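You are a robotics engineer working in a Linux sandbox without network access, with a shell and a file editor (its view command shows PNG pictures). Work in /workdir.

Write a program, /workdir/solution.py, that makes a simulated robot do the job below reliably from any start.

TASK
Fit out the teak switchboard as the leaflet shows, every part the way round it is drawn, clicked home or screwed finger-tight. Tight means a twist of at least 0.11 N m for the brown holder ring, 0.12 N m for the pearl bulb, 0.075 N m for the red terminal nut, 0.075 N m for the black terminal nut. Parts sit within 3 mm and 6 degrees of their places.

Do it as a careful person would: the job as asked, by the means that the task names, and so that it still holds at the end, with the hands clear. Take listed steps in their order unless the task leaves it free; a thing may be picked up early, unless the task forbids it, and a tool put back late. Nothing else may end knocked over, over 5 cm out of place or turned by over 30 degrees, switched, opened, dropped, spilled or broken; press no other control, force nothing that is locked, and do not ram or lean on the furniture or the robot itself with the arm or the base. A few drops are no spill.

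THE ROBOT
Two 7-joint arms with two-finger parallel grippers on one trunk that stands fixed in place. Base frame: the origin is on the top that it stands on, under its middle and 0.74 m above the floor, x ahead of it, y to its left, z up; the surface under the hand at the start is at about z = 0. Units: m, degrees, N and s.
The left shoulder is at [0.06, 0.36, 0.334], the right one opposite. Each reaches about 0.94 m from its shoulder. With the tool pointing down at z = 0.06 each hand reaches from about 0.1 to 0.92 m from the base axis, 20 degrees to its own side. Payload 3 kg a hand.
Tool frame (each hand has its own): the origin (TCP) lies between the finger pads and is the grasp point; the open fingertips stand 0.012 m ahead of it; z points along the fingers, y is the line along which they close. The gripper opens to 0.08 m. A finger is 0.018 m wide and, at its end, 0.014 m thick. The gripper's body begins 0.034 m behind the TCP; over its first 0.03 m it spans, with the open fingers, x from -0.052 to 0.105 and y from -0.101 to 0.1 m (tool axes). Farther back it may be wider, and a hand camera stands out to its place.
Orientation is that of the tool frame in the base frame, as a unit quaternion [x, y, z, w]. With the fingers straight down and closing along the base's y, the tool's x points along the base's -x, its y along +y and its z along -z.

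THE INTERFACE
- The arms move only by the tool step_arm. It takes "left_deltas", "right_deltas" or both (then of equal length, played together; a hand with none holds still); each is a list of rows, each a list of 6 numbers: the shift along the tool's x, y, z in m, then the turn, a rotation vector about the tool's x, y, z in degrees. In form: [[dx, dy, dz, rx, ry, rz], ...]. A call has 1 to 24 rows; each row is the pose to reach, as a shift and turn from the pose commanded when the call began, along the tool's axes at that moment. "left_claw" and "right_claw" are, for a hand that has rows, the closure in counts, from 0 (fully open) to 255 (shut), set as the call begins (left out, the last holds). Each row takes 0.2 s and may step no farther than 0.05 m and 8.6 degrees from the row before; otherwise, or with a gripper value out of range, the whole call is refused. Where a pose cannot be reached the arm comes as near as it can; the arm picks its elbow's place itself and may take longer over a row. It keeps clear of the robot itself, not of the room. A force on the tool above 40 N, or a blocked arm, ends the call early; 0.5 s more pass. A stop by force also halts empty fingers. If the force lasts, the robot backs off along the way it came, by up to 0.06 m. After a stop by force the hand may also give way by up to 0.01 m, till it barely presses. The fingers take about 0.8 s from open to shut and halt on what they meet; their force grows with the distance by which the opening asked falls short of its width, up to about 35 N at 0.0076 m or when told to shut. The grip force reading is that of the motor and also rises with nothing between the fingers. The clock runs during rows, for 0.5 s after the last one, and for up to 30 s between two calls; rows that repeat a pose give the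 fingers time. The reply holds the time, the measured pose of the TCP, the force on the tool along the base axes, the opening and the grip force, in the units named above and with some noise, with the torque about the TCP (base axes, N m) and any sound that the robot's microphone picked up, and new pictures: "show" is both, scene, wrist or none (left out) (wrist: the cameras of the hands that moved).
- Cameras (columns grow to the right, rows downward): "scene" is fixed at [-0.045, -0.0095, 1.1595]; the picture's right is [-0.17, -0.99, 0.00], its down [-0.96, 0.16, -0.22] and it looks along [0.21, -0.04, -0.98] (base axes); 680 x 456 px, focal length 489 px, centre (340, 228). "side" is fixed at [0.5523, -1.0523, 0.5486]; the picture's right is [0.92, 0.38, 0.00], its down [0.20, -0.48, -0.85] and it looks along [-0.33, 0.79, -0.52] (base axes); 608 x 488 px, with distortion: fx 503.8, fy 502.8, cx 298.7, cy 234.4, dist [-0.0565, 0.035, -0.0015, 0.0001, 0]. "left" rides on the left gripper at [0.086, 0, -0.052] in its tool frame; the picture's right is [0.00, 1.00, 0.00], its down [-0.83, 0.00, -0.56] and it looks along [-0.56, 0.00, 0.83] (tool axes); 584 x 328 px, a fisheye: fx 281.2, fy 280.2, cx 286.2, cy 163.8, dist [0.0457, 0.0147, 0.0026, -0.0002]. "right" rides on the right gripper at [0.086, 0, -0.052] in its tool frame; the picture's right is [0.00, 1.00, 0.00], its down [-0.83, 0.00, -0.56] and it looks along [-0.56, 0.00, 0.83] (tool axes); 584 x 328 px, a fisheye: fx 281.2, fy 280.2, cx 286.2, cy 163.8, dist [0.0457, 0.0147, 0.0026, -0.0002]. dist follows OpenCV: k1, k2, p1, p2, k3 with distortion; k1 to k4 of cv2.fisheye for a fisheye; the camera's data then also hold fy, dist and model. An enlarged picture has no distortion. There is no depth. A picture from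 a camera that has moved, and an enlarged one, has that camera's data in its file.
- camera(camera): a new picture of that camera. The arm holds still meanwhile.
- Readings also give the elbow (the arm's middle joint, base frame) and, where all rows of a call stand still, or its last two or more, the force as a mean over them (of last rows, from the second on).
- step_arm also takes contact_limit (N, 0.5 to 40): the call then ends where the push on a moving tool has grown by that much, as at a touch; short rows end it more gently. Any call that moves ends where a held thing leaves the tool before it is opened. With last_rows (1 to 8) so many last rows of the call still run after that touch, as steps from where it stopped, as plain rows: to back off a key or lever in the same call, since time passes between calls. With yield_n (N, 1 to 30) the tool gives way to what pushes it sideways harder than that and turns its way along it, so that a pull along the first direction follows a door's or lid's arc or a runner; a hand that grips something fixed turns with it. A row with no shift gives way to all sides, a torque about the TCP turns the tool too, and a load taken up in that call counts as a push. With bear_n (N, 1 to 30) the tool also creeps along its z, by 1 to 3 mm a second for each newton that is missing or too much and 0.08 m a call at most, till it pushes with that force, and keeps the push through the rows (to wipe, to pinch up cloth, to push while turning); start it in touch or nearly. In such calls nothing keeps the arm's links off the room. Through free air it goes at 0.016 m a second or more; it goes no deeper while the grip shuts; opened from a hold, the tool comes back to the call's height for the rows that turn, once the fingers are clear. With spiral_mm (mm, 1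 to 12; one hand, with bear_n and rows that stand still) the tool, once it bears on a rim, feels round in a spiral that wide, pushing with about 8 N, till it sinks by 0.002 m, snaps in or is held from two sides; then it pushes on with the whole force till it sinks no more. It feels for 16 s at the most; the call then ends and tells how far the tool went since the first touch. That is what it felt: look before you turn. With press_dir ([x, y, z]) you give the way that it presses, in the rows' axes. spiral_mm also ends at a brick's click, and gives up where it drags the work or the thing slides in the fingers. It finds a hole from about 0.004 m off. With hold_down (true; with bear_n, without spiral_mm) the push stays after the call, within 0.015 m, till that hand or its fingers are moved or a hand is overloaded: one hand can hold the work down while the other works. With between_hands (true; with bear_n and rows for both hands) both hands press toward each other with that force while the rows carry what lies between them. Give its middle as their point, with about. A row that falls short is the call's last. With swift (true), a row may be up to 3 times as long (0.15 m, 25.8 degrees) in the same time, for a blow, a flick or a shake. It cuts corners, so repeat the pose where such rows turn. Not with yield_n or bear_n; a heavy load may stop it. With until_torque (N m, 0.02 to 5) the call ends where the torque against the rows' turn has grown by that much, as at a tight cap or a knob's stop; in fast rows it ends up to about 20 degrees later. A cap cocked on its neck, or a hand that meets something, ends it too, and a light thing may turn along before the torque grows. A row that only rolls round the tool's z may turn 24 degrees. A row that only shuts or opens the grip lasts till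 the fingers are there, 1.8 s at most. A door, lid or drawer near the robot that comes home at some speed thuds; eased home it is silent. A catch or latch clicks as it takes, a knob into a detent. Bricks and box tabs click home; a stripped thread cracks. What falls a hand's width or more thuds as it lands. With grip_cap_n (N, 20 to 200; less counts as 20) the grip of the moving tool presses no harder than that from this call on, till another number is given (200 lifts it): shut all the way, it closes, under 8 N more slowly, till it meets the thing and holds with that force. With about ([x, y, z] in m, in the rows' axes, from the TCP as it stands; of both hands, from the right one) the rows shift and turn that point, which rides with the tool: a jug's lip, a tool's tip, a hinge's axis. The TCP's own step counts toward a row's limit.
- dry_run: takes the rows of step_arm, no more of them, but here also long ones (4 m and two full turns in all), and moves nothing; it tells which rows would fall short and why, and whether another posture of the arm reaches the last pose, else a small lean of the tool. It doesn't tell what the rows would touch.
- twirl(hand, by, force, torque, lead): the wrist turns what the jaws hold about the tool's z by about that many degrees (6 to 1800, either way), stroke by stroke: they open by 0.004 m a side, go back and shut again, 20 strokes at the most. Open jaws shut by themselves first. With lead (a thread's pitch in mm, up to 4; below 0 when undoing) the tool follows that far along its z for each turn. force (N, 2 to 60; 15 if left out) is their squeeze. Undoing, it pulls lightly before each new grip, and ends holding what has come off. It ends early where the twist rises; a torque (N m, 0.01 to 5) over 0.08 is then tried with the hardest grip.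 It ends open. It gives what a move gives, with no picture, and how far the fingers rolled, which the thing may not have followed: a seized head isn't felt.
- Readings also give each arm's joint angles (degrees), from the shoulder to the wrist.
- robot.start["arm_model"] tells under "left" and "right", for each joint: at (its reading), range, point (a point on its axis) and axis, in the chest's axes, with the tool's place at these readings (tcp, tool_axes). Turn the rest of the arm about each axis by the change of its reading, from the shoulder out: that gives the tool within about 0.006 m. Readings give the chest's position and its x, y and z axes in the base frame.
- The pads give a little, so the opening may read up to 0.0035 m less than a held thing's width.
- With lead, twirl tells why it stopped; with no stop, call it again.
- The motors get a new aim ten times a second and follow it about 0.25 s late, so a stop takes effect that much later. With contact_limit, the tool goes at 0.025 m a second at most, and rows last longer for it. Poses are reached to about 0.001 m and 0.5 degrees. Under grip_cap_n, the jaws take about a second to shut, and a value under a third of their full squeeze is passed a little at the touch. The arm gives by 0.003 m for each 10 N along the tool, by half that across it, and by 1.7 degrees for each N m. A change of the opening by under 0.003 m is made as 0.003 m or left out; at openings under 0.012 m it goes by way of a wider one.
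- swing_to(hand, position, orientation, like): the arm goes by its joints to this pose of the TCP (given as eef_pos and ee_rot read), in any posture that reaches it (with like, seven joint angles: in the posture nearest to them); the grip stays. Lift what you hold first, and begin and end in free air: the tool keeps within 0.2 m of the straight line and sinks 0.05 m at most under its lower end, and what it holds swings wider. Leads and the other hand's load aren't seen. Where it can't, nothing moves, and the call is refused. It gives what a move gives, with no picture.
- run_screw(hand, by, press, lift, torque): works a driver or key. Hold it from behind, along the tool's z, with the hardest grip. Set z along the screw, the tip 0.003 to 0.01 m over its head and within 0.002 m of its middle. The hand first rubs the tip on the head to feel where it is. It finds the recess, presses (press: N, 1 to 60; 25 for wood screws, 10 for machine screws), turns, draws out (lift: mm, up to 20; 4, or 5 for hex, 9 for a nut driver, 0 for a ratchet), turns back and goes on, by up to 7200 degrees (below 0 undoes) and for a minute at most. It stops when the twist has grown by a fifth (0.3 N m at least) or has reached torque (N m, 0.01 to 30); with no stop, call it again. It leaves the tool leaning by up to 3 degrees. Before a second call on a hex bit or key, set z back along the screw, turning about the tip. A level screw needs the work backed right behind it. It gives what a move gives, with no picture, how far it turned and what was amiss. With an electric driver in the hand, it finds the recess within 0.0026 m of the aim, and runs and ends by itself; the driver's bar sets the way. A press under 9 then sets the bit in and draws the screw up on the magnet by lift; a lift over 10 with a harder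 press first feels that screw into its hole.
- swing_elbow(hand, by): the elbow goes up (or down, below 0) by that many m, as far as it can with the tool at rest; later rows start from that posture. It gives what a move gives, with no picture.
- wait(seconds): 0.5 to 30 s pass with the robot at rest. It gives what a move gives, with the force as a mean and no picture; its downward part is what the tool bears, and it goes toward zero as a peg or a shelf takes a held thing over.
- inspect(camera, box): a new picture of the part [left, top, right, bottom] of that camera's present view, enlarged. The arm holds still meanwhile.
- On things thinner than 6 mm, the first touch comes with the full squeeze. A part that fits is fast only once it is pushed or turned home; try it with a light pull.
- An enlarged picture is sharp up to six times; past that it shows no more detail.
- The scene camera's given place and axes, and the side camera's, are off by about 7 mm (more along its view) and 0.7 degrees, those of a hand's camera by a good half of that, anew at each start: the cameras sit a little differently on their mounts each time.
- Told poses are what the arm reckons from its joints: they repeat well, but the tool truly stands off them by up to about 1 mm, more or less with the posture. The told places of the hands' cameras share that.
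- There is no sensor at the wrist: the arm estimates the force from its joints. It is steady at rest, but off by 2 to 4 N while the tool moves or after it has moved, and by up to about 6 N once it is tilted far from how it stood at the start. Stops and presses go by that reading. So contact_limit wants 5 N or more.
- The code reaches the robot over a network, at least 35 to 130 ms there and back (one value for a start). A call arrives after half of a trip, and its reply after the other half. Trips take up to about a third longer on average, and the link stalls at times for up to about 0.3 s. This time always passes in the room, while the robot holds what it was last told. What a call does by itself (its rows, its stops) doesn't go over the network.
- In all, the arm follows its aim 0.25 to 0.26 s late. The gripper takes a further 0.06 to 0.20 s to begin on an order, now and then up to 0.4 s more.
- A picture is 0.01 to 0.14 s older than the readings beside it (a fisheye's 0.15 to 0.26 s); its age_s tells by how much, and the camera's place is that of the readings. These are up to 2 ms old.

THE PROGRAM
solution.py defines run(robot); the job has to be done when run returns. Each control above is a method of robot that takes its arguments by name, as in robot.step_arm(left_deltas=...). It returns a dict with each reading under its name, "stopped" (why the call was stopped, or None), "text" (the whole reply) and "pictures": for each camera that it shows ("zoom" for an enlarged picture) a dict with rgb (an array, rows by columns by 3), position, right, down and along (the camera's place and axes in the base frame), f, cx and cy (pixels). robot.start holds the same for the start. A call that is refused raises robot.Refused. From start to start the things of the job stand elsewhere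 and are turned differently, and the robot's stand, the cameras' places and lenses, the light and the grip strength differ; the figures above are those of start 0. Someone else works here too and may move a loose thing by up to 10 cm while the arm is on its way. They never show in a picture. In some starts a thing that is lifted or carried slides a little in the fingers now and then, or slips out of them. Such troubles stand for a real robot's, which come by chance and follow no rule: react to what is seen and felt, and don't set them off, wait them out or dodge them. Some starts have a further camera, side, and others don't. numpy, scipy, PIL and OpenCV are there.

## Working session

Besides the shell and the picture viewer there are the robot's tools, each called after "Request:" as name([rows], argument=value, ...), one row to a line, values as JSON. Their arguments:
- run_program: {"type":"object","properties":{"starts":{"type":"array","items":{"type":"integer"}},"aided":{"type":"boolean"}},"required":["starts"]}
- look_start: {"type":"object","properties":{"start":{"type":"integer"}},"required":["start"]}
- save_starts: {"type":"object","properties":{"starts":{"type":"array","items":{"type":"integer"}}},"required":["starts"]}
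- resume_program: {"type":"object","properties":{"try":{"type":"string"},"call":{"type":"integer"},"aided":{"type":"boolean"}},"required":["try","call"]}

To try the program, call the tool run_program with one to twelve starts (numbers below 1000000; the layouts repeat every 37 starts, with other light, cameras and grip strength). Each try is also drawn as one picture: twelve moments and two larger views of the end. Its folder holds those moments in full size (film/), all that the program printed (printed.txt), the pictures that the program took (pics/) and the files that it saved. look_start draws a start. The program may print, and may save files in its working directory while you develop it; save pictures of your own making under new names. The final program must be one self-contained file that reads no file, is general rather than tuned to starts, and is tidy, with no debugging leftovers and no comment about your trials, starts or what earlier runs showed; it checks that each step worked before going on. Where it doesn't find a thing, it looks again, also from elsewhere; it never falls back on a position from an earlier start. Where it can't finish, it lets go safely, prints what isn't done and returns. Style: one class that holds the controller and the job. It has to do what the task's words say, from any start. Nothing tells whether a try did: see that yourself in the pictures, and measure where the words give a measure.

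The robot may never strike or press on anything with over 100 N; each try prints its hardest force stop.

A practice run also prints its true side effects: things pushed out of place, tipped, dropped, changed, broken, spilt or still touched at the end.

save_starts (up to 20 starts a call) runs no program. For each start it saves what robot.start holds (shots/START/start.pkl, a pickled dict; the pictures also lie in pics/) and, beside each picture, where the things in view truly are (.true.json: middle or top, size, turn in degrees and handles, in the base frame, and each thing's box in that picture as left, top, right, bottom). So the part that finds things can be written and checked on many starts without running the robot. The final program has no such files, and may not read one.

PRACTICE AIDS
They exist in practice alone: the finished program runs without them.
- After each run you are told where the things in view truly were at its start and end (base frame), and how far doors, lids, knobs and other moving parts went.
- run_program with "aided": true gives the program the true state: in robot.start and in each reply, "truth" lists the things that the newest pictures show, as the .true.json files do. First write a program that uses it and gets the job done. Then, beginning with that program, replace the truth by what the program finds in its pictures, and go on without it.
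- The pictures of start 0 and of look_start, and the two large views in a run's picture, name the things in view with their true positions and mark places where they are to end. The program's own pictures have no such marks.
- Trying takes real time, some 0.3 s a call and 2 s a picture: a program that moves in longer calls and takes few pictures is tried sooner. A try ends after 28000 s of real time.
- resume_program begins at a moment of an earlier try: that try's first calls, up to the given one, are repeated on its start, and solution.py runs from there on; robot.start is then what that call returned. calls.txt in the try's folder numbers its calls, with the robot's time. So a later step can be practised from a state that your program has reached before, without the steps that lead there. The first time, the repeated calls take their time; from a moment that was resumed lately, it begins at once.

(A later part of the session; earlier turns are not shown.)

```bash
cd /workdir; cat src/h_robot.py | sed -n 420,700p
```

```text
                self.peer_at(thing)
            view = self.look_at(thing)
            if view.blocked:
                continue
            self.measure(thing, [view], changes[1:] if thing.tumbled else ())
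            thing.lost = False
            self.tell_apart(thing, view)
            if not len(form.ink):
                return view
            pose, clearness = read_ink(view, form, thing.pose)
            if clearness > 0.06 and (form.alike or lean(pose) < 20):
                thing.pose = turned_over(thing, inverse(thing.pose) @ pose)
                self.measure(thing, [view])
            if clearness > 0.06 or lean(pose) > 20:
                return view
        if thing.tumbled and view.blocked:
            self.doubt(thing)
        elif thing.tumbled:
            thing.pose = turned_over(thing, turn(y=180))
        raise RuntimeError(f"the face of the {thing.kind} is not to be seen")

    def see_load(self, wary):
        """See how the load sits in the fingers. Returns the view."""
        load, form = self.load, SHAPES[self.load.thing.kind]
        view = self.look(carry(self.tool @ inverse(load.grasp), form.middle / 2), form.radius + 0.04)
        view.depth = depth_of(view, self.fixtures + view.fingers + placed(self.things))
        held, support = fit_held(view, form, self.tool, inverse(load.square), wary)
        if support > 0.5:
            load.grasp = inverse(held)
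        return view

    # ------------------------------------------------------------ handling

    def choose(self, thing, searches):
        """The best way to take a thing, or None: to fit it if that goes well from where it is, else to move it."""
        room, choices = self.room(without=thing), []
        for search in (None, *searches):
            if search:
                ways = possible(room, ways_to_lift(SHAPES[thing.kind], thing.pose, *search), thing.pose)
                ways = ways_to_move(room, thing, ways, self.rests_for(thing))
            else:
                ways = possible(room, ways_to_fit(room, thing.seat), thing.pose)
            for way in ways:
                way.cost += apart(self.tool, thing.pose @ way.grasp)[1] / 400 if way.hand == self.hand else 0.5
            for way in ranked(ways)[:25]:
                grasp = thing.pose @ way.grasp
                cramped = way.hand == self.hand and grasp[0, 3] < 0.3 and close(self.tool, grasp, 0.15, 60)
                short = self.shortfall([withdrawn(grasp, 0.04), grasp]) / MM if cramped else 0
                choices = ranked([*choices, amended(way, cost=way.cost + short, strain=way.strain + short)])
                if not short:
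                    break
            if choices and choices[0].strain < 3.3 and choices[0].cost < DEAD_END / 2:
                break
        return choices[0] if choices else None

    def rests_for(self, thing):
        rest = self.round_rest
        return [rest.pose[:3, 3]] if thing.kind == "bulb" and not rest.lost else []

    def pick_for(self, part):
        """Take a part or, if it is hemmed in, one of its neighbours."""
        def distance(other):
            return np.linalg.norm(middle_of(other) - middle_of(part))

        near = [other for other in self.parts if not other.fitted and not other.lost and distance(other) < 0.14]
        for thing, searches in [(thing, SEARCHES) for thing in sorted(near, key=distance)] + [(part, [LAST_RESORT])]:
            way = self.choose(thing, searches)
            if way:
                return self.pick(thing, way, searches)
        self.doubt(part)
        raise RuntimeError(f"neither hand can get at the {part.kind}")

    def pick(self, thing, way, searches):
        """Take a thing, measuring it on the way down."""
        self.hover(thing, way)
        first = self.examine(thing)
        way = self.choose(thing, searches)
        if not way:
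            raise RuntimeError(f"the {thing.kind} is hemmed in")
        self.hover(thing, way)
        reach = 0.016 - carry(inverse(way.grasp), SHAPES[thing.kind].corners)[:, 2].min()
        self.slide(withdrawn(self.bound_for, reach + 0.012), opening=way.opening)
        second = self.look_at(thing)
        if not second.blocked:
            self.measure(thing, [second])
            if thing.loose or self.tool[2, 0] < -0.1:
                self.measure(thing, [first, second])
        grasp = thing.pose @ way.grasp
        if self.feel(grasp, by_way_of=withdrawn(grasp, reach)) > (4 if way.goal is None else 2.5) * MM:
            raise RuntimeError(f"the fingers met something on their way to the {thing.kind}")
        self.set_grip(0)
        if self.opening < 0.008 or (way.goal is not None and not -4.5 * MM < self.opening - way.width < 2 * MM):
            self.set_grip(way.opening)
            raise RuntimeError(f"the fingers missed the {thing.kind}")
        self.load, thing.pose = amended(way, thing=thing, square=way.grasp), None
        self.slide(withdrawn(grasp, 0.035), 0.012)
        self.bound_for = None

    def set_down(self):
        """Leave the load on a free spot of the table."""
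        load, thing = self.load, self.load.thing
        moves = ways_to_move(self.room(), thing, [amended(load, cost=0)], self.rests_for(thing))
        if not moves:
            raise RuntimeError(f"there is nowhere to leave the {thing.kind}")
        place = moves[0].place
        self.bound_for = place @ load.grasp
        self.travel(withdrawn(self.bound_for, HOVER))
        self.take_stock([self.look(place[:3, 3], 0.18)])
        if not possible(self.room(), [load], place):
            raise RuntimeError("the spot is not free any more")
        for rest in self.rests_for(thing):
            if np.linalg.norm(rest - place[:3, 3]) < 0.01:
                self.measure(self.round_rest, [self.look_at(self.round_rest)])
                place = shift(*self.round_rest.pose[:3, 3] - rest) @ place
        self.see_load(wary=not close(load.grasp, load.square, 3 * MM, 3))
        goal = place @ load.grasp
        goal = shift(z=dip(goal, -MM) - 0.5 * MM) @ goal
        self.slide(shift(z=0.035) @ goal)
        if self.feel(goal) > 0.01:
            raise RuntimeError(f"the {thing.kind} met something on its way down")
        self.let_go(grounded(SHAPES[thing.kind], place), PICK_GAP)
        thing.pose = turned_over(thing, UPRIGHT)
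        self.back_off()

    def aim(self, wary):
        """Bring the load just over its seat, by a picture of both. Returns the part's pose when it is home."""
        load, seat, board = self.load, self.load.thing.seat, self.eyes[self.hand].board
        self.bound_for = board @ load.goal @ load.grasp
        self.travel(shift(z=seat.depth + 0.014) @ self.bound_for)
        view = self.see_load(wary)
        if not close(load.grasp, load.square, 0.012, 8):
            raise RuntimeError(f"the {seat.kind} has shifted in the fingers")
        view.depth = depth_of(view, view.fingers + self.cargo() + placed(self.things))
        seen, support = fit_pose([view], BOARD, board, (1, 1, 0, 0, 0, 0), (2, 1.5, 1))
        home = (seen if support > 0.5 else board) @ load.goal
        self.feel(shift(z=seat.depth + 0.002) @ home @ load.grasp)
        return home

    def press(self, force, rows=3, **options):
        self.step([self.tool] * rows, bear_n=force, press_dir=(-self.tool[2, :3]).tolist(), **options)
        self.check_load()

    def shove(self):
        """Push straight down firmly, then ease off."""
        self.press(29, rows=14)
        self.press(4, rows=10)

    def height_over(self, home):
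        return (self.tool @ inverse(self.load.grasp) - home)[2, 3]

    def push_home(self):
        """Push the load into its seat till it clicks; if it binds in the grip, finish with the shut fingers' tips."""
        load, thing, self.sounds = self.load, self.load.thing, ""
        for spiral in (3, 5, 7):
            home = self.aim(wary=spiral > 3)
            self.press(20, spiral_mm=spiral)
            if not self.clicked and self.height_over(home) < thing.seat.depth - 3 * MM:
                self.shove()
            if "snap" in self.sounds or self.height_over(home) < 4 * MM:
                break
            self.feel(shift(z=thing.seat.depth + 0.004) @ home @ load.grasp)
        else:
            raise RuntimeError(f"the {thing.kind} does not find its way in")
        self.let_go(home, SEAT_GAP)
        on_top = shift(z=dip(home @ load.square, carry(home, SHAPES[thing.kind].corners)[:, 2].max())) @ home @ load.square
        for _ in range(2):
            if not self.clicked:
                self.slide(shift(z=0.008 + (on_top - self.tool)[2, 3]) @ self.tool, 0.012)
                self.set_grip(0)
                self.feel(shift(z=-0.005) @ on_top, by_way_of=shift(z=0.008) @ on_top)
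                self.shove()
        if "snap" not in self.sounds:
            raise RuntimeError(f"the {thing.kind} does not click home")

    def screw_home(self):
        """Set the load on its thread and turn it till it is tight."""
        load, thing, thread = self.load, self.load.thing, self.load.thing.seat.thread
        for spiral in (3, 5, 7):
            home = self.aim(wary=spiral > 3)
            self.feel(shift(z=thread.length - 3 * MM) @ home @ load.grasp)
            if self.height_over(home) > thread.length + 1.5 * MM:
                self.press(8, spiral_mm=spiral)
            if self.height_over(home) < thread.length + 1.5 * MM:
                break
        else:
            raise RuntimeError(f"the {thing.kind} does not find its thread")
        if not close(load.grasp, load.square, 2 * MM, 2):
            self.set_grip(load.width + 2 * SEAT_GAP)
            self.slide(shift(z=thread.length) @ home @ load.square, 3 * MM)
        self.load, thing.pose, thing.loose, thing.tumbled = None, shift(z=thread.length) @ home, 10.0, True
        self.tighten(thing.kind, thread)
        thing.pose = home

    def tighten(self, kind, thread):
        """Turn what is between the fingers down its whole thread, till it takes the torque."""
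        needed, rolled = 360 * thread.length / MM / thread.pitch, 0.0
        for _ in range(6):
            reply = self.call("twirl", hand=self.hand, by=min(1440, 1.5 * needed - rolled + 10), force=15,
                              torque=thread.torque, lead=thread.pitch)
            rolled += abs(reply.get("fingers rolled", 0))
            if "torque asked" in (reply["stopped"] or ""):
                if rolled > 0.7 * needed:
                    return
                self.call("twirl", hand=self.hand, by=-rolled - 90, force=30, lead=-thread.pitch)
                self.set_grip(self.opening + 2 * SEAT_GAP)
                raise RuntimeError(f"the {kind} sat askew on its thread")
            if rolled > 1.5 * needed or self.opening < 0.005:
                break
        raise RuntimeError(f"the {kind} does not screw home")

    # ------------------------------------------------------------ the job

    def persist(self, task, attempts):
        """Call task(attempt) till it tells that it is done, backing off after each setback."""
        for attempt in range(attempts):
            try:
                if task(attempt):
                    return
            except RuntimeError as setback:
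                print(f"Setback: {setback}.")
                if self.bound_for is not None:
                    self.snags[self.hand].append(self.bound_for)
                with contextlib.suppress(RuntimeError):
                    self.back_off()
        raise LookupError("no way to go on was found")

    def advance(self, part):
        """Take a part one move nearer to its seat; tells whether it is home."""
        if part.fitted:
            return True
        if self.load:
            self.set_down()
        if part.lost:
            self.search(part)
        self.pick_for(part)
        if self.load.thing is not part or self.load.goal is None:
            return False
        if part.seat.thread:
            self.screw_home()
        else:
            self.push_home()
        part.fitted = True
        self.back_off()
        return True

    def review(self):
        """Look the finished board over; a part that does not show at its seat does not count as fitted."""
        views = self.circle_board(0)
        for part in self.parts:
            for view in views:
                view.depth = depth_of(view, self.fixtures + view.fingers + placed(self.others(part)))
            part.fitted = fit_resting(views, SHAPES[part.kind], part.pose, (2, 1))[1] > 0.25

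    def stand_clear(self, attempt):
        """Leave any load on a free spot or, failing that, on what lies under it, and park the hand."""
        if self.load and attempt < 3:
            self.set_down()
        elif self.load:
            self.feel(shift(z=-self.tool[2, 3]) @ self.tool)
            self.let_go(self.tool @ inverse(self.load.grasp), PICK_GAP)
        self.park()
        return True

    def run(self):
        try:
            self.persist(lambda attempt: self.get_bearings(8 * attempt) or True, 3)
            for part in self.parts:
                self.persist(lambda attempt: self.advance(part), ATTEMPTS)
            self.persist(lambda attempt: self.review() or True, 2)
        except LookupError as failure:
            print(f"Stopped: {failure}.")
        with contextlib.suppress(LookupError):
            self.persist(self.stand_clear, 6)
        left = [part.kind for part in self.parts if not part.fitted]
        print(f"Not fitted: {', '.join(left)}." if left else "The switchboard is fitted out.")


def run(robot):
    Fitter(robot).run()
```

```bash
cd /workdir; cat src/f_room.py src/g_plans.py src/e_arm.py
```

```text
# ---------------------------------------------------------------- room for the hands

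CELL = 2 * MM
MAP_CORNER, MAP_CELLS = np.array([-0.4, -1.1]), np.array([800, 1100])
MARGINS = (1, 3, 6, 11)                 # in cells
BALL = unit([spot for spot in itertools.product((-1, 0, 1), (-1, 0, 1), (-1, 0)) if any(spot)])


def cell_of(points):
    return np.clip(((points[..., :2] - MAP_CORNER) / CELL).astype(int), 0, MAP_CELLS - 1)


def pile_up(relief, solids, pose, grow=0.0):
    """Raise a map of heights to the tops of some bodies, grown all round by a length."""
    back = inverse(pose)
    for body in solids:
        corners = carry(pose, body.corners)
        (top, left), (bottom, right) = cell_of(corners.min(0) - grow), cell_of(corners.max(0) + grow) + 1
        spots = MAP_CORNER + CELL * (np.mgrid[top:bottom, left:right].reshape(2, -1).T + 0.5)
        enter, leave = pierce(carry(back, np.column_stack([spots, np.full(len(spots), 2)])), -2 * back[:3, 2], body, grow)
        window = relief[top:bottom, left:right]
        window[:] = np.maximum(window, np.where(enter < leave, 2 - 2 * enter, 0).reshape(window.shape))


def widen(relief):
    """The map with everything on it grown sideways by each of the margins."""
    layers = []
    for cells in range(1, MARGINS[-1] + 1):
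        relief = cv2.dilate(relief, cv2.getStructuringElement(cv2.MORPH_CROSS if cells % 2 else cv2.MORPH_RECT, (3, 3)))
        if cells in MARGINS:
            layers.append(relief)
    return np.stack(layers, -1)


def headroom(layers, points):
    """For rows of points, how far the lowest lies above each layer of the map."""
    cells = cell_of(points)
    return (points[..., 2:].astype(np.float32) - layers[cells[..., 0], cells[..., 1]]).min(-2)


PALM_SKIN = np.vstack([skin(PALM[:-1], 14 * MM), skin(PALM[-1:], 30 * MM)])
PALM_CORNERS = np.vstack([body.corners for body in PALM[1:3]] + [PALM[0].corners[4:36:9]])
FINGER_SKIN = skin(fingers(MM), 7 * MM)


def finger_skin(tools, openings):
    """Points on the fingers for rows of tool poses and openings."""
    spread = np.sign(FINGER_SKIN) * (0, 0.5, 0) * (np.reshape(openings, (-1, 1, 1)) - MM)
    return carry_each(tools, FINGER_SKIN + spread)


def arm_skin(arm, joints, tools):
    """Points on the palm, the wrist and the forearm for rows of postures."""
    _, points, axes = forward(arm, joints)
    elbow, wrist, side = points[:, 3], points[:, 5], 0.06 * axes[:, 5]
    centres = np.stack([wrist + side, wrist - side, wrist, 0.75 * wrist + 0.25 * elbow, (wrist + elbow) / 2], 1)
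    balls = (centres[:, :, None] + 0.06 * BALL).reshape(len(tools), centres.shape[1] * len(BALL), 3)
    return np.concatenate([carry_each(tools, PALM_SKIN), balls], 1)


def slack(arm, joints):
    """How many degrees postures keep from where the arm would begin to swing its elbow aside."""
    reserve = np.array([(20, 20), (10, 10), (20, 20), (30, 3), (20, 20), (8, 20), (29, 29)])
    return np.minimum(joints - arm.limits[:, 0] - reserve[:, 0], arm.limits[:, 1] - reserve[:, 1] - joints).min(1)


def way_out(tools):
    """The direction in which hands leave a grasp: up between the fingers or, if they lean far, straight back."""
    up = unit((0, 0, 1) - tools[..., 2:3, 1] * tools[..., :3, 1])
    return np.where(tools[..., 2:3, 2] < -0.87, up, -tools[..., :3, 2])


def withdrawn(tools, distance):
    tools = tools.copy()
    tools[..., :3, 3] += distance * way_out(tools)
    return tools


def between(start, goal, shares):
    """Poses on the straight way from one pose to another."""
    swing = rotation_vector(inverse(start) @ goal)
    return np.array([shift(*share * (goal - start)[:3, 3]) @ start @ turn(*share * swing) for share in shares])


def paced(poses, stride):
    """As many of the closely spaced poses of a way as make rows of at most one stride."""
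    distances, angles = apart(poses[:-1], poses[1:])
    way = np.r_[0, np.cumsum(np.maximum(distances / stride, angles / 7.5) + 1e-6)]
    places = np.interp(np.linspace(0, way[-1], int(way[-1] + 0.98) + 1)[1:], way, np.arange(len(poses)) - 1e-9)
    return [between(poses[int(place)], poses[int(place) + 1], [place % 1])[0] for place in places]


def routes(room, hand, start, goal, opening, cargo, floor):
    """Lists of rows that take a hand up, over everything and down to a pose; cargo holds points on its load.

    The later ones keep nearer to the open air in front of the robot, by a detour or by a slant of the rise and descent.
    """
    arm = room.arms[hand]
    open_air = arm.shoulder * (1, 0.6, 0) + (0.42, 0, 0)

    def raised(pose, level, slant):
        way = way_out(pose) if slant is None else np.array([*slant * unit((open_air - pose[:3, 3])[:2]), 1])
        return shift(*way * max(0, level - pose[2, 3]) / max(way[2], 0.3)) @ pose

    for margin, (detour, slant) in itertools.product((3, 1, 0), ((0, None), (0, 0), (0.12, None), (0.12, 0), (0.04, 0.7))):
        for rise in np.arange(0, 0.34, 0.03):
            level = max(floor, min(start[2, 3], goal[2, 3])) + rise
            first, last = raised(start, level, slant), raised(goal, level, slant)
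            ends = np.array([shift(*detour * unit((open_air - pose[:3, 3])[:2])) @ pose for pose in (first, last)])
            swing = forward(arm, np.linspace(*solve_arm(arm, ends)[0], 40))[0]
            swing[:, 2, 3] = np.linspace(*ends[:, 2, 3], len(swing))
            shares = np.linspace(0, 1, 6)
            way = np.vstack([between(first, ends[0], shares), swing[1:-1], between(ends[1], last, shares)])
            joints, reached = solve_arm(arm, way)
            points = np.concatenate([arm_skin(arm, joints, way), finger_skin(way, opening), carry_each(way, cargo)], 1)
            if (reached.all() or margin == 0) and headroom(room.layers, points)[:, margin].min() > 0.025:
                ramps = np.vstack([between(start, first, shares[1:]), between(goal, last, shares[1:])])
                if slant == 0 or headroom(room.layers, arm_skin(arm, solve_arm(arm, ramps)[0], ramps))[:, 0].min() > 0:
                    yield paced(np.array([start, first]), 0.035) + paced(way, 0.044) + paced(np.array([last, goal]), 0.025)
                break
# ---------------------------------------------------------------- choosing how to hold a part

HOVER = 0.09                            # the hand looks at a part from this far above its grasp
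PICK_GAP, SEAT_GAP = 5.5 * MM, 3.5 * MM  # room between each open finger and the part
PALM_GAPS = MM * np.array([3, 3, 7, 10])  # the height that the rest of a hand keeps over each layer of the map
STROKE = 160                            # how far the wrist turns a thread at a time
DEAD_END = 100                          # the cost of a move that brings a part no nearer to its seat
# Ever finer searches for a way to lift a part: the fingers' gap, the step of the tilt, the offsets and the skews.
SEARCHES = ((PICK_GAP, 9, (0,), ((0, 0, 0),)),
            (SEAT_GAP, 3, (-1, -0.5, 0, 0.5, 1), ((0, 0, 0),)),
            (SEAT_GAP, 3, (-1, 0, 1), tuple(itertools.product((-8, 0, 8), (-7, 0, 7), (0,)))))
# For a wedged part: any closing line, and raised fingers.
LAST_RESORT = (2.5 * MM, 6, (-1.4, -0.7, 0, 0.7, 1.4),
               tuple(itertools.product((0,), range(-75, 91, 15), (0, 5.5 * MM))))
FINGER_CORNERS = np.vstack([body.corners for body in fingers(0.02)])


def effort(room, hand, tools, openings, roll_weight):
    """How awkward each pose of a hand is, by the room about it and the arm's posture; infinite if it can't be."""
    arm, costs = room.arms[hand], np.full(len(tools), np.inf)
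    tips = headroom(room.layers, finger_skin(tools, openings)) < 1.2 * MM
    clear = ~tips[:, 0]
    tools, both = tools[clear], np.vstack([tools[clear], withdrawn(tools[clear], HOVER)])
    if clear.any():
        joints, reached = solve_arm(arm, both)
        spare = np.minimum(*np.split(np.where(reached, slack(arm, joints), -1), 2))
        body = np.minimum(*np.split(headroom(room.layers, arm_skin(arm, joints, both)), 2)) < PALM_GAPS
        cost = (tips[clear] @ (0, 1.5, 0.4, 0.1) + body @ (0, 0, 1.5, 0.5) + np.maximum(12 - spare, 0) / 8
                + roll_weight * np.abs(joints[:len(tools), 6] - arm.limits[6].mean()) / 400
                + np.linalg.norm(tools[:, :2, 3] - arm.shoulder[:2], axis=1) ** 2
                + 2 * (1 + tools[:, 2, 2]) + 4 * np.abs(tools[:, 2, 1]))
        for snag in room.snags[hand]:
            gap, swing = apart(tools, snag)
            cost += 6 * np.maximum(1 - gap / 0.03 - swing / 50, 0)
        costs[clear] = np.where((spare < 0) | body[:, 1], np.inf, cost)
    return costs


def efforts(room, ways, poses, roll_weight=1):
    """The cost of each way to hold a part (rows) with the effort of doing so at each of its poses (columns)."""
    tools = np.array(poses)[None] @ np.reshape([way.grasp for way in ways], (-1, 1, 4, 4))
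    openings = np.array([[way.opening] * len(poses) for way in ways])
    costs = np.full(tools.shape[:2], np.inf)
    for hand in {way.hand for way in ways}:
        hopeful = (np.array([[way.hand == hand] for way in ways]) & (tools[..., 2, 2] < -0.4) & (np.abs(tools[..., 2, 1]) < 0.6)
                   & (np.linalg.norm(tools[..., :2, 3] - room.arms[hand].shoulder[:2], axis=-1) < 0.92))
        for distance in (0, 0.02, 0.04, 0.06):
            corners = carry_each(withdrawn(tools[hopeful], distance), PALM_CORNERS)
            hopeful[hopeful] = headroom(room.layers, corners)[:, 1] > PALM_GAPS[1]
        if hopeful.any():
            cases, back = np.unique(np.column_stack([tools[hopeful].reshape(-1, 16), openings[hopeful]]).round(6),
                                    axis=0, return_inverse=True)
            costs[hopeful] = np.concatenate([effort(room, hand, some[:, :16].reshape(-1, 4, 4), some[:, 16], roll_weight)
                                             for some in np.array_split(cases, 1 + len(cases) // 100)])[back.ravel()]
    return costs + np.reshape([way.cost for way in ways], (-1, 1))


def ways_to_hold(grasps, width, gap, cost):
    """With either hand, each of some poses of the tool in a part's frame."""
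    return [Record(hand=hand, grasp=grasp, width=width, opening=width + 2 * gap, cost=cost, goal=None)
            for grasp in grasps for hand in HANDS]


def ranked(ways):
    return sorted((way for way in ways if np.isfinite(way.cost)), key=lambda way: way.cost)


def possible(room, ways, pose):
    """Those of the ways that can take a part in a pose, the cheapest first; strain is their cost so far."""
    costs = efforts(room, ways, [pose]).ravel()
    return ranked(amended(way, cost=cost, strain=cost) for way, cost in zip(ways, costs) if cost < np.inf)


def ways_to_fit(room, seat):
    """The ways to hold a part that take it to its seat; each one's goal is the part's pose on the board."""
    form = SHAPES[seat.kind]
    ways = [way for hold in form.holds
            for way in ways_to_hold(hold.frames @ DOWN @ shift(z=-PAD_AHEAD), hold.width, SEAT_GAP, 0)]
    goals = np.array([seat.pose @ turn(z=angle) for angle in range(0, 360, form.period or 15)])
    poses = shift(z=1.5 * MM) @ room.board @ goals
    costs = efforts(room, ways, poses)
    if seat.thread:
        costs += efforts(room, ways, poses @ turn(z=-STROKE / 2), roll_weight=30) / 2
    ways = ranked(amended(way, goal=goals[row.argmin()], cost=row.min()) for way, row in zip(ways, costs))
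    return [amended(way, opening=way.width + 2 * PICK_GAP, cost=way.cost - ways[0].cost) for way in ways]


def dip(tools, level=0.0):
    """How far hands have to rise for their fingers to clear a level."""
    return np.maximum(0, level + 2 * MM - tools[..., 2, 3] - (tools[..., 2, :3] @ FINGER_CORNERS.T).min(-1))


def ways_to_lift(form, pose, gap, step, offsets, skews):
    """The ways to take a part that rests in a pose.

    The tool tilts about the closing line in steps; the pads may sit off the middle by some shares of
    their play, and the closing line may be skewed by some sets of a slope, a turn and a lift.
    """
    tilts = np.array([turn(y=tilt) @ shift(z=-PAD_AHEAD) for tilt in range(0, 360, step)])
    corners, ways = carry(pose, form.corners), []
    for rank, hold in enumerate(form.spare_holds):
        for frame, offset, (slope, twist, lift) in itertools.product(pose @ hold.frames, offsets, skews):
            along = unit(np.cross(frame[:3, 1], (0, 0, 1)))
            play = 0.42 * np.ptp(corners @ along) if hold.flat else 5.5 * MM
            tools = about(frame[:3, 3], turn(*slope * along) @ turn(z=twist)) @ shift(*offset * play * along) @ frame @ tilts
            width = hold.width if abs(twist) < 10 else 2 * np.abs((corners - frame[:3, 3]) @ tools[0, :3, 1]).max()
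            rises = dip(tools, corners[:, 2].min() + lift + width / 2 * abs(tools[0, 2, 1]))
            tools[:, 2, 3] += rises
            depths = (tools[:, :3, 2] * tools[:, :3, 3]).sum(1) - (tools[:, :3, 2] @ corners.T).min(1)
            tools = tools[(tools[:, 2, 2] < -0.4) & (rises < 8 * MM + lift / 2) & (depths < 30 * MM) & (width < 0.07)]
            ways += ways_to_hold(inverse(pose) @ tools, width, gap,
                                 0.2 * rank + abs(offset) + (abs(slope) + abs(wrap(twist, 90)) + 2 * lift / MM) / 7)
    return ways


def ways_to_leave(form, ways, stance):
    """Those of the ways that can leave a part in a stance; in a squat one it may tip the last bit by itself.

    Their grasps become the tool's pose over the spot, and their goals the part's.
    """
    squat = carry(stance, form.middle)[2] < 0.012
    rolled = np.array([stance @ turn(z=angle) for angle in range(0, 360, form.alike or 15)])
    for way in ways:
        steepest = min(rolled @ way.grasp, key=lambda tool: round(tool[2, 2] + abs(tool[2, 1]), 3))
        for tip in (0, -9, 9, -18, 18) if squat else (0,):
            goal = grounded(form, steepest @ turn(y=tip) @ inverse(way.grasp))
            fall = dip(goal @ way.grasp)
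            tool = shift(z=fall) @ goal @ way.grasp
            if tool[2, 2] < -0.4 and fall < (3 if squat else 0.5) * MM and carry(tool, PALM_CORNERS)[:, 2].min() > PALM_GAPS[1]:
                yield amended(way, grasp=tool, goal=shift(z=fall) @ goal, taken=way,
                              cost=way.cost + abs(tip) / 9 + 3 * (1 + tool[2, 2]))
                break


def free_spots(room):
    """Places on the table with room about them, the best first."""
    clear = CELL * cv2.distanceTransform(np.uint8(room.layers[..., 0] <= 0), cv2.DIST_L2, 3)
    grid = carry(room.board, np.mgrid[-0.48:0.48:0.015, -0.28:0.2:0.015, -BOARD_HEIGHT:0].reshape(3, -1).T)
    widths = clear[tuple(cell_of(grid).T)]
    reaches = np.array([np.linalg.norm((grid - arm.shoulder)[:, :2], axis=1) for arm in room.arms.values()])
    spots = []
    for index in np.argsort(0.1 * np.abs(reaches - 0.48).min(0) - np.minimum(widths, 0.08)):
        if widths[index] > 0.04 and all(np.linalg.norm(grid[index] - spot) > 0.06 for spot in spots):
            spots.append(grid[index])
    return spots


def ways_to_move(room, thing, ways, rests):
    """Those of the ways that move a thing to where it is easier to fit, the best first, each with its place there.

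    It is stood on its foot if that goes well, else laid so that it can be stood up next.
    """
    form, moves = SHAPES[thing.kind], []
    stand, spots = form.attitudes[0], free_spots(room)
    for stance in form.attitudes:
        rests = rests if stance is stand else []
        leaves = {}
        for way in ranked(itertools.islice(ways_to_leave(form, ways, stance), 150)):
            leaves.setdefault((way.hand, round(way.grasp[2, 0], 1)), []).append(way)
        if not leaves or (moves and moves[0].cost < 8):
            continue
        nexts = ways_to_fit(room, thing.seat) if stance is stand else [
            amended(way.taken, cost=way.cost + 3)
            for way in ways_to_leave(form, ways_to_lift(form, stance, *SEARCHES[0]), stand)]
        firsts = [amended(alike[0], cost=0) for alike in leaves.values()]
        places, costs = [], []
        for rank, spot in enumerate(rests + spots):
            turned = np.array([shift(*spot) @ turn(z=angle) for angle in range(0, 360, 30)])
            onward = efforts(room, nexts, turned @ stance).min(0, initial=DEAD_END)
            costs.append(efforts(room, firsts, turned) + onward + 0.1 * rank - 4 * (rank < len(rests)))
            places.extend(turned)
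            if sum(cost.min() < DEAD_END for cost in costs) > 4:
                break
        moves = ranked(moves + [amended(way.taken, cost=way.cost + row.min(), place=places[row.argmin()] @ way.goal)
                                for alike, row in zip(leaves.values(), np.hstack(costs)) for way in alike])
    return moves
# ---------------------------------------------------------------- the arms

DOWN = turn(y=180)                      # the tool pointing down, its camera toward the robot


def read_arm(model, chest):
    """An arm's joints in the base frame."""
    tool = shift(*(np.array(model["tcp"]) + chest))
    tool[:3, :3] = Rotation.from_matrix(np.transpose(model["tool_axes"])).as_matrix()
    points = np.array(model["point"]) + chest
    return Record(at=np.array(model["at"]), limits=np.array(model["range"]), points=points,
                  axes=unit(model["axis"]), tool=tool, shoulder=points[0], sense=np.sign(model["axis"][0][2]))


def forward(arm, joints):
    """Tool poses, joint points and joint axes for rows of joint angles."""
    angles = np.radians(np.atleast_2d(joints) - arm.at)
    chain = np.tile(np.eye(4), (len(angles), 1, 1))
    points, axes = [], []
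    for point, axis, angle in zip(arm.points, arm.axes, angles.T):
        points.append(chain[:, :3, :3] @ point + chain[:, :3, 3])
        axes.append(chain[:, :3, :3] @ axis)
        cross = np.cross(np.eye(3), axis)
        link = np.tile(np.eye(4), (len(angles), 1, 1))
        link[:, :3, :3] += np.sin(angle)[:, None, None] * cross + (1 - np.cos(angle))[:, None, None] * (cross @ cross)
        link[:, :3, 3] = point - link[:, :3, :3] @ point
        chain = chain @ link
    return chain @ arm.tool, np.stack(points, 1), np.stack(axes, 1)


def solve_arm(arm, tools):
    """Joint angles with the elbow up for each tool pose, and whether they reach it."""
    flange = tools[:, :3, 3] - 0.2 * tools[:, :3, 2] - arm.shoulder
    azimuth = np.degrees(np.arctan2(flange[:, 1], flange[:, 0]))
    roll = np.degrees(np.arctan2(-tools[:, 0, 1] - tools[:, 1, 0], tools[:, 1, 1] - tools[:, 0, 0]))
    joints = np.tile([0.0, 20.0, 0.0, 125.0, 0.0, 40.0, 0.0], (len(tools), 1))
    middle = arm.limits[6].mean()
    joints[:, 0] = arm.sense * azimuth
    joints[:, 6] = middle + wrap(arm.sense * (azimuth - roll) - middle)
    for step in range(16):
        reached, points, axes = forward(arm, joints)
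        error = np.hstack([tools[:, :3, 3] - reached[:, :3, 3],
                           0.15 * np.cross(reached[:, :3, :3], tools[:, :3, :3], axis=1).sum(2)])
        slopes = np.concatenate([np.cross(axes, reached[:, None, :3, 3] - points), 0.3 * axes], 2)
        upright = np.diag([0, 0, 0.004, 0, 0.001, 0, 0]) * (step < 11)
        pull = slopes @ error[:, :, None] - (np.radians(joints) @ upright)[:, :, None]
        change = np.degrees(np.linalg.solve(slopes @ slopes.transpose(0, 2, 1) + upright + 1e-4 * np.eye(7), pull))[..., 0]
        change *= 25 / np.maximum(25, np.abs(change).max(1, keepdims=True))
        joints = np.clip(joints + change, *arm.limits.T)
    return joints, np.linalg.norm(error, axis=1) < 1 * MM
```

```bash
cd /workdir; cat src/a_geometry.py src/b_shapes.py
```

```text
"""Fit out the test switchboard with two arms.

Lengths are metres and angles degrees, except in the shape tables, which are in millimetres.
Poses are 4 x 4 matrices. The board's frame has its origin in the middle of its face plate,
x along the row of switches, y toward the leaflet and z up. A part's frame has its origin under
its foot and the board's axes when it sits the way round that the leaflet draws it.
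"""
import contextlib
import itertools
import re
from types import SimpleNamespace as Record

import cv2
import numpy as np
from scipy.optimize import linear_sum_assignment
from scipy.spatial import ConvexHull
from scipy.spatial.transform import Rotation

MM = 0.001
HANDS = ("left", "right")


def amended(record, **changes):
    return Record(**{**vars(record), **changes})


# ---------------------------------------------------------------- poses

def shift(x=0.0, y=0.0, z=0.0):
    pose = np.eye(4)
    pose[:3, 3] = x, y, z
    return pose


def turn(x=0.0, y=0.0, z=0.0):
    """The turn about a rotation vector given in degrees."""
    pose = np.eye(4)
    pose[:3, :3] = cv2.Rodrigues(np.radians([float(x), float(y), float(z)]))[0]
    return pose


def inverse(pose):
    back = np.eye(4)
    back[:3, :3] = pose[:3, :3].T
    back[:3, 3] = -pose[:3, 3] @ pose[:3, :3]
    return back


def carry(pose, points):
    return np.asarray(points) @ pose[:3, :3].T + pose[:3, 3]


def carry_each(poses, points):
    return points @ poses[:, :3, :3].transpose(0, 2, 1) + poses[:, None, :3, 3]


def apart(pose, other):
    """The distance and the angle between two poses."""
    difference = pose - other
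    chord = np.linalg.norm(difference[..., :3, :3], axis=(-1, -2)) / np.sqrt(8)
    return np.linalg.norm(difference[..., :3, 3], axis=-1), 2 * np.degrees(np.arcsin(np.minimum(chord, 1)))


def close(pose, other, distance, angle):
    gap, swing = apart(pose, other)
    return gap < distance and swing < angle


def rotation_vector(pose):
    return Rotation.from_matrix(pose[:3, :3]).as_rotvec(degrees=True)


def heading(pose):
    return np.degrees(np.arctan2(pose[1, 0], pose[0, 0]))


def lean(pose):
    """The angle between a frame's z axis and the vertical."""
    return np.degrees(np.arccos(np.clip(pose[2, 2], -1, 1)))


def wrap(angle, period=360.0):
    return (angle + period / 2) % period - period / 2


def unit(vectors):
    vectors = np.asarray(vectors, float)
    return vectors / (np.linalg.norm(vectors, axis=-1, keepdims=True) + 1e-12)


def about(point, motion):
    """A motion whose turn is centred on the given point."""
    return shift(*point) @ motion @ shift(*-np.asarray(point))


# ---------------------------------------------------------------- shapes

def section(z, width, length=None, radius=None, at=(0, 0)):
    """Corners of a level outline: a circle, or a rectangle with rounded corners."""
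    if length is None:
        length, radius = width, width / 2
    radius = radius or 0.0
    steps = 1 if radius == 0 else 3 if radius < 2.2 else 5 if radius < 6 else 9
    corners = []
    for quarter, (sx, sy) in enumerate(((1, 1), (-1, 1), (-1, -1), (1, -1))):
        for angle in np.radians(90 * quarter + np.linspace(0, 90, steps)):
            corners.append((at[0] + sx * (width / 2 - radius) + radius * np.cos(angle),
                            at[1] + sy * (length / 2 - radius) + radius * np.sin(angle), z))
    corners = np.array(corners) * MM
    return corners[np.linalg.norm(corners - np.roll(corners, 1, 0), axis=1) > 1e-7]


def solid(colour, *sections):
    """The convex body spanned by some outlines."""
    corners = np.vstack(sections)
    planes = np.unique(ConvexHull(corners).equations.round(6), axis=0)
    middle = (corners.min(0) + corners.max(0)) / 2
    return Record(colour=colour, corners=corners, planes=planes, middle=middle,
                  radius=np.linalg.norm(corners - middle, axis=1).max())


def prism(colour, bottom, top, width, length=None, radius=None, at=(0, 0)):
    return solid(colour, section(bottom, width, length, radius, at), section(top, width, length, radius, at))


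def pillow(colour, bottom, top, width, length, radius):
    """A box with all its edges rounded."""
    sections = []
    for angle in np.radians((0, 45, 90)):
        inset, rise = radius * (1 - np.cos(angle)), radius * (1 - np.sin(angle))
        for z in (bottom + rise, top - rise):
            sections.append(section(z, width - 2 * inset, length - 2 * inset, round(radius - inset, 6)))
    return solid(colour, *sections)


def lathe(colour, *profile, at=(0, 0)):
    """A round body from pairs of height and diameter."""
    return solid(colour, *(section(z, diameter, at=at) for z, diameter in profile))


def mark(colour, corners):
    """An outline that shows on an upper face; its colour, if any, fills it."""
    return Record(colour=colour, corners=corners)


def shape(solids, marks=(), **facts):
    corners = np.vstack([body.corners for body in solids])
    middle = (corners.min(0) + corners.max(0)) / 2
    return Record(solids=list(solids), marks=list(marks), corners=corners, middle=middle,
                  radius=np.linalg.norm(corners - middle, axis=1).max(), **facts)


def pierce(starts, rays, body, grow=0.0):
    """The shares of their length at which rays enter and leave a convex body; a miss leaves first."""
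    outside = starts @ body.planes[:, :3].T + body.planes[:, 3] - grow
    slope = rays @ body.planes[:, :3].T
    slope[np.abs(slope) < 1e-12] = 1e-12
    crossing = -outside / slope
    return np.where(slope < 0, crossing, 0).max(-1, initial=0), np.where(slope > 0, crossing, 1).min(-1, initial=1)


def skin(solids, spacing):
    """Points spread over the surfaces of some bodies."""
    points = []
    for body in solids:
        low, high = body.corners.min(0), body.corners.max(0)
        grid = np.array(list(itertools.product(*map(np.linspace, low, high, 2 + ((high - low) // spacing).astype(int)))))
        rays = grid[((grid == low) | (grid == high)).any(1)] - body.middle
        points.append(body.middle + rays * pierce(body.middle, rays, body)[1][:, None])
    return np.vstack(points)
# ---------------------------------------------------------------- the things of the job

UPRIGHT = np.eye(4)


def pinch(height, width, across=None):
    """A hold on a part: the pads' height on it, its width there and the closing line's heading.

    A round part has no heading: it can be held any way round. Each frame has the closing line for its y axis.
    """
    headings = range(0, 360, 15) if across is None else (across, across + 180)
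    return Record(frames=np.array([shift(z=height * MM) @ turn(z=angle - 90) for angle in headings]),
                  width=width * MM, flat=across is not None)


def endwise(corners):
    """The hold between the foot and the top of a part that lies on its side."""
    bottom, top = corners[:, 2].min(), corners[:, 2].max()
    middle = shift(*corners[corners[:, 2] == bottom, :2].mean(0), (bottom + top) / 2)
    return Record(frames=np.array([middle @ turn(x=90), middle @ turn(x=-90)]), width=top - bottom, flat=False)


def grounded(form, pose, level=0.0):
    """The pose raised or lowered till the shape touches a level."""
    return shift(z=level - carry(pose, form.corners)[:, 2].min()) @ pose


def part(colour, solids, marks=(), *, stands=0, lies=(90,), holds=(), spare_holds=(),
         period, alike=None, ink=(), ink_gain=-1, ink_filter=(0, 1, 0)):
    """A loose part, known by its colour; it leans by `stands` on its foot and by one of `lies` on its side.

    holds suit fitting it and spare_holds moving it about. It looks the same after a turn by
    `period` (0: any turn), its outline after a turn by `alike`; the ink spots tell those turns apart.
    Seen through ink_filter they are lighter than their face or, with an ink_gain below 0, darker.
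    """
    spots = skin([body for body in solids if body.colour == colour], 5 * MM)
    for patch in marks:
        if patch.colour == "open":
            spots = spots[np.linalg.norm(spots[:, :2], axis=1) > patch.corners[:, 0].max()]
    form = shape(solids, marks, colour=colour, spots=spots[::1 + len(spots) // 120], heart=spots.mean(0),
                 cover=1.0 if colour == "grey" else 0.47,       # the share of those spots that should show the colour
                 holds=list(holds), spare_holds=list(spare_holds), period=period,
                 alike=period if alike is None else alike,
                 ink=np.array(ink) * MM, ink_gain=ink_gain, ink_filter=ink_filter)
    form.spare_holds.append(endwise(form.corners))
    sides = [turn(z=angle) for angle in range(0, form.alike or 90, 90)]
    lying = [turn(x=angle) @ side for angle in lies for side in sides]
    form.attitudes = [grounded(form, pose) for pose in (turn(x=stands), *lying, turn(x=180))]
    form.leanings = [grounded(form, turn(x=angle) @ side) for side in sides for angle in (32, 57, 127)]
    return form


def switch_module(colour):
    rocker = [solid(colour, MM * np.array([(x, end * y, z) for x in (-8.6, 8.6)
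                                           for y, z in ((0, 32), (17, 32), (0, 33.1), (17, 35.2))]))
              for end in (1, -1)]
    return part(colour, [prism("slate", 0, 24, 20.6, 40.6), pillow(colour, 24, 33, 24.6, 44.6, 1.3), *rocker],
                lies=[85], holds=[pinch(35, 44.6, 90)], period=180,
                spare_holds=[pinch(31, 44.6, 90), pinch(31, 24.6, 0), pinch(10, 40.6, 90), pinch(10, 20.6, 0)])


def square_module(solids, marks, ink):
    return part("white", [prism("slate", 0, 24, 40.6, 40.6), *solids], marks, lies=[85],
                holds=[pinch(35, 44.6, 90), pinch(35, 44.6, 0)], period=360, alike=90, ink=ink,
                spare_holds=[pinch(z, width, across) for z, width in ((31, 44.6), (10, 40.6)) for across in (0, 90)])


def pilot_light(colour):
    return part(colour, [prism("black", 0, 23, 15.6), prism("grey", 23, 26, 20.8),
                         lathe(colour, (26, 18), (34.3, 18), (37.4, 12.2))],
                lies=[84], holds=[pinch(33.4, 20.8)], spare_holds=[pinch(29, 20.8), pinch(10, 15.6)], period=0)


def terminal_nut(colour):
    return part(colour, [lathe(colour, (0, 16), (12.8, 16), (15, 9))],
                holds=[pinch(12, 16)], spare_holds=[pinch(12, 16), pinch(3, 16)], period=0)


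def capacitor(colour, diameter, height):
    return part(colour, [lathe(colour, (0, diameter), (height - 1, diameter), (height, diameter - 2))],
                [mark("olive", section(height + 0.2, diameter - 4))],
                holds=[pinch(height - 12, diameter)], spare_holds=[pinch(height - 15, diameter), pinch(15, diameter)],
                period=180, alike=0, ink_gain=0.35, ink_filter=(1, 0, -0.75),
                ink=[(x, y, height + 0.4) for x in np.linspace(-1.8, 1.8, 7) for y in (-4, 4)])


def blot(x, y, z, half):
    return [(x + dx, y + dy, z) for dx in np.linspace(-half, half, 7) for dy in np.linspace(-half, half, 7)]


PINS = (((0, 11), 7, 1), ((9.5, -11), 5, 6), ((-9.5, -11), 5, 6))        # place, diameter, height of the tip

SHAPES = {
    "red switch": switch_module("red"),
    "white switch": switch_module("white"),
    "green switch": switch_module("green"),
    "regulator": square_module(
        [pillow("white", 24, 33, 44.6, 44.6, 1.3), prism("grey", 33, 42.6, 6)], [],
        [spot for angle in np.radians(np.linspace(-45, 225, 6))
         for spot in blot(16 * np.cos(angle), 16 * np.sin(angle), 33, 2.2)]),
    "outlet": square_module(
        [prism("white", 24, 33, 44.6, 44.6)],
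        [mark(None, section(33, 44.6, 44.6))] + [mark("black", section(33, size + 0.9, at=at)) for at, size, _ in PINS],
        [spot for at, _, _ in PINS for spot in blot(*at, 33, 1.8)]),
    "fuse carrier": part(
        "white", [prism("grey", 0, 16, 14.8, 44.8), pillow("white", 16, 20, 23, 54, 1), pillow("white", 16, 36, 13, 40, 2.4)],
        lies=[74, 90, 108], holds=[pinch(32, 13, 0), pinch(32, 40, 90)], period=180,
        spare_holds=[pinch(34, 13, 0), pinch(34, 40, 90), pinch(18, 54, 90), pinch(18, 23, 0)]),
    "orange pilot light": pilot_light("orange"),
    "blue pilot light": pilot_light("blue"),
    "red nut": terminal_nut("red"),
    "black nut": terminal_nut("black"),
    "grey capacitor": capacitor("grey", 27, 50),
    "blue capacitor": capacitor("blue", 30, 56),
    "knob": part(
        "black", [lathe("black", (0, 24), (14.8, 24), (16.2, 21.6))],
        holds=[pinch(12.5, 24, 22.5 + 45 * flat) for flat in range(4)], spare_holds=[pinch(12.5, 24), pinch(3.5, 24)],
        period=360, alike=0, ink_gain=0.4, ink=[(x, y, 16.4) for x in (-0.4, 0, 0.4) for y in np.linspace(3, 9.5, 8)]),
    "tester": part(
        "yellow", [pillow("yellow", 20.4, 44.4, 40, 40, 4.2)]
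        + [lathe("brass", (tip, size - 2), (tip + 1, size), (20.4, size), at=at) for at, size, tip in PINS],
        holds=[pinch(34, 40, 0), pinch(34, 40, 90)], spare_holds=[pinch(32.4, 40, 0), pinch(32.4, 40, 90)],
        stands=12.8, period=360, ink=[spot for x in (-11.3, 0, 11.3) for spot in blot(x, 7.7, 44.4, 2)]),
    "holder ring": part(
        "brown", [lathe("brown", (0, 49), (15, 49), (16, 47))], [mark("open", section(16, 38.5))],
        holds=[pinch(12, 49)], spare_holds=[pinch(12, 49), pinch(4, 49)], period=0),
    "bulb": part(
        "white", [lathe("grey", (0, 11), (6.3, 26), (24.4, 26)), lathe("white", (24.4, 26), (34, 28.4)),
                  lathe("white", *[(50.8 + 22.5 * np.sin(a), 45 * np.cos(a)) for a in np.radians(np.arange(-48, 90, 12))])],
        lies=[78], holds=[pinch(50.8, 45)], spare_holds=[pinch(50.8, 45)], period=0),
    "square rest": part("wood", [prism("wood", 0, 24, 46, 46)],
                        [mark(None, section(24, 46, 46)), mark("open", section(24, 32, 32))], period=90),
    "round rest": part("wood", [prism("wood", 0, 24, 52)],
                       [mark(None, section(24, 52)), mark("open", section(24, 28))], period=0),
}


def seat(kind, x, y, z, mouth, **thread):
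    """Where a part belongs on the board: its foot's place, and the height at which the foot enters.

    A thread has a pitch (mm), a length over which the part is turned, and a finger-tight torque (N m).
    """
    return Record(kind=kind, pose=shift(x * MM, y * MM, z * MM), depth=(mouth - z) * MM,
                  thread=Record(**thread) if thread else None)


# In the order of the leaflet's steps.
SEATS = (
    seat("red switch", -75, -40, -24, 0),
    seat("white switch", -37, -40, -24, 0),
    seat("green switch", 1, -40, -24, 0),

    seat("regulator", 52, -40, -24, 0),
    seat("outlet", 118, -40, -24, 0),

    seat("fuse carrier", -128, 36, 0, 16),
    seat("fuse carrier", -84, 36, 0, 16),
    seat("orange pilot light", -141, -40, -23, 0),
    seat("blue pilot light", -108, -40, -23, 0),

    seat("red nut", 52, 56, 6.3, 16, pitch=0.8, length=5 * MM, torque=0.12),
    seat("black nut", 52, 18, 6.3, 16, pitch=0.8, length=5 * MM, torque=0.12),
    seat("grey capacitor", 97, 36, 0, 14),
    seat("blue capacitor", 137, 36, 0, 14),

    seat("tester", 118, -40, -11.4, 8),
    seat("knob", 52, -40, 10, 19),

    seat("holder ring", -12, 36, 9.2, 34, pitch=2.0, length=6 * MM, torque=0.2),
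    seat("bulb", -12, 36, 9.5, 34, pitch=3.6, length=9.5 * MM, torque=0.2),
)

BOARD_HEIGHT = 41.8 * MM
OPENINGS = ([section(0, 16.2, at=(x, -40)) for x in (-141, -108)]
            + [section(0, 21.6, 41.6, at=(x, -40)) for x in (-75, -37, 1)]
            + [section(0, 41.6, 41.6, at=(x, -40)) for x in (52, 118)])
BOARD = shape(
    [prism(None, -42, 0, 320, 160), prism(None, -42, -36, 354, 22),
     prism("white", 0, 6, 60, at=(-12, 36)), prism("brass", 6, 34, 37, at=(-12, 36)),
     prism("grey", 0, 14, 33.8, at=(97, 36)), prism("grey", 0, 14, 36.8, at=(137, 36))]
    + [prism("white", 0, 15.7, 26.5, 56.6, at=(x, 36)) for x in (-128, -84)]
    + [prism("grey", 0, 6, 18, at=(52, y)) for y in (18, 56)] + [prism("brass", 6, 15, 5, at=(52, y)) for y in (18, 56)],
    [mark(None, corners) for corners in (
        section(0, 320, 160), *OPENINGS, *(section(0.2, 18, 5, at=(x, -12.5)) for x in (-141, -108, -75, 1)),
        *(section(15.7, *size, at=(x, 36)) for x in (-128, -84) for size in ((16.1, 45.9), (26.5, 56.6))),
        section(32.7, 27.7, at=(-12, 36)), section(14, 29.5, at=(97, 36)), section(14, 32.5, at=(137, 36)),
        section(14, 33.8, at=(97, 36)), section(14, 36.8, at=(137, 36)))])

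TABLE = prism(None, -60, -42, 1160, 800, at=(0, 20))
BESIDE_TABLE = [prism(None, -42, 110, 600, 900, at=(x, 20)) for x in (-940, 940)]      # room for other people's things

# The leaflet's frame has its origin in the middle of its lower edge; y points away from the reader.
LEAFLET_SHEET = MM * np.array([(210, 128.5, 232), (-210, 128.5, 232), (-210, 0, 4), (210, 0, 4)])
LEAFLET = shape([solid(None, LEAFLET_SHEET - (0, 0, MM), section(0, 420, 260, at=(0, 130)))], [mark(None, LEAFLET_SHEET)])
BEHIND_LEAFLET = prism(None, 0, 1500, 3000, 500, at=(0, 490))

# The robot: what stands on the table in the base frame, and a hand in its tool frame.
TRUNK = [prism(None, 0, 40, 90), prism(None, 0, 115, 120, 50, at=(-25, 0)), prism(None, 0, 1500, 300, 40, at=(-145, 0))]
ARM_FOOT = [lathe(None, (0, 150), (110, 130)), prism(None, 0, 120, 130, 170, at=(-90, 0)), prism(None, 0, 420, 128),
            solid(None, MM * np.array([(x, side * y, z) for x, y in ((22, 75), (2, 96), (-140, 72))
                                       for side in (1, -1) for z in (0, 16)]))]
PALM = [solid(None, section(-34, 38, 202, 8), section(-95, 63, 206, 12), section(-126, 63, 206, 12)),
        prism(None, -92, -45, 26, 38, at=(-40, 0)),
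        solid(None, MM * np.array([(x, y, z) for y in (-16, 16) for x, z in ((76, -59), (96, -45), (106, -61), (86, -75))])),
        solid(None, MM * np.array([(x, y, z) for y in (-6, 6) for x, z in ((30, -98), (30, -84), (86, -72), (86, -58))])),
        prism(None, -290, -100, 100)]
PAD_AHEAD = 3 * MM                      # the middle of the pads lies this far ahead of the tool's origin


def fingers(opening):
    """Both fingers at an opening given in metres."""
    return [solid(None, *(section(z, width, outer - inner, at=(0, side * (opening / MM + inner + outer) / 2))
                          for z, width, inner, outer in piece))
            for side in (1, -1)
            for piece in (((12, 18, 0, 12), (-6, 18, 0, 18)), ((-6, 18, 5, 18), (-24, 21, 10, 26), (-38, 21, 8, 27)))]
```

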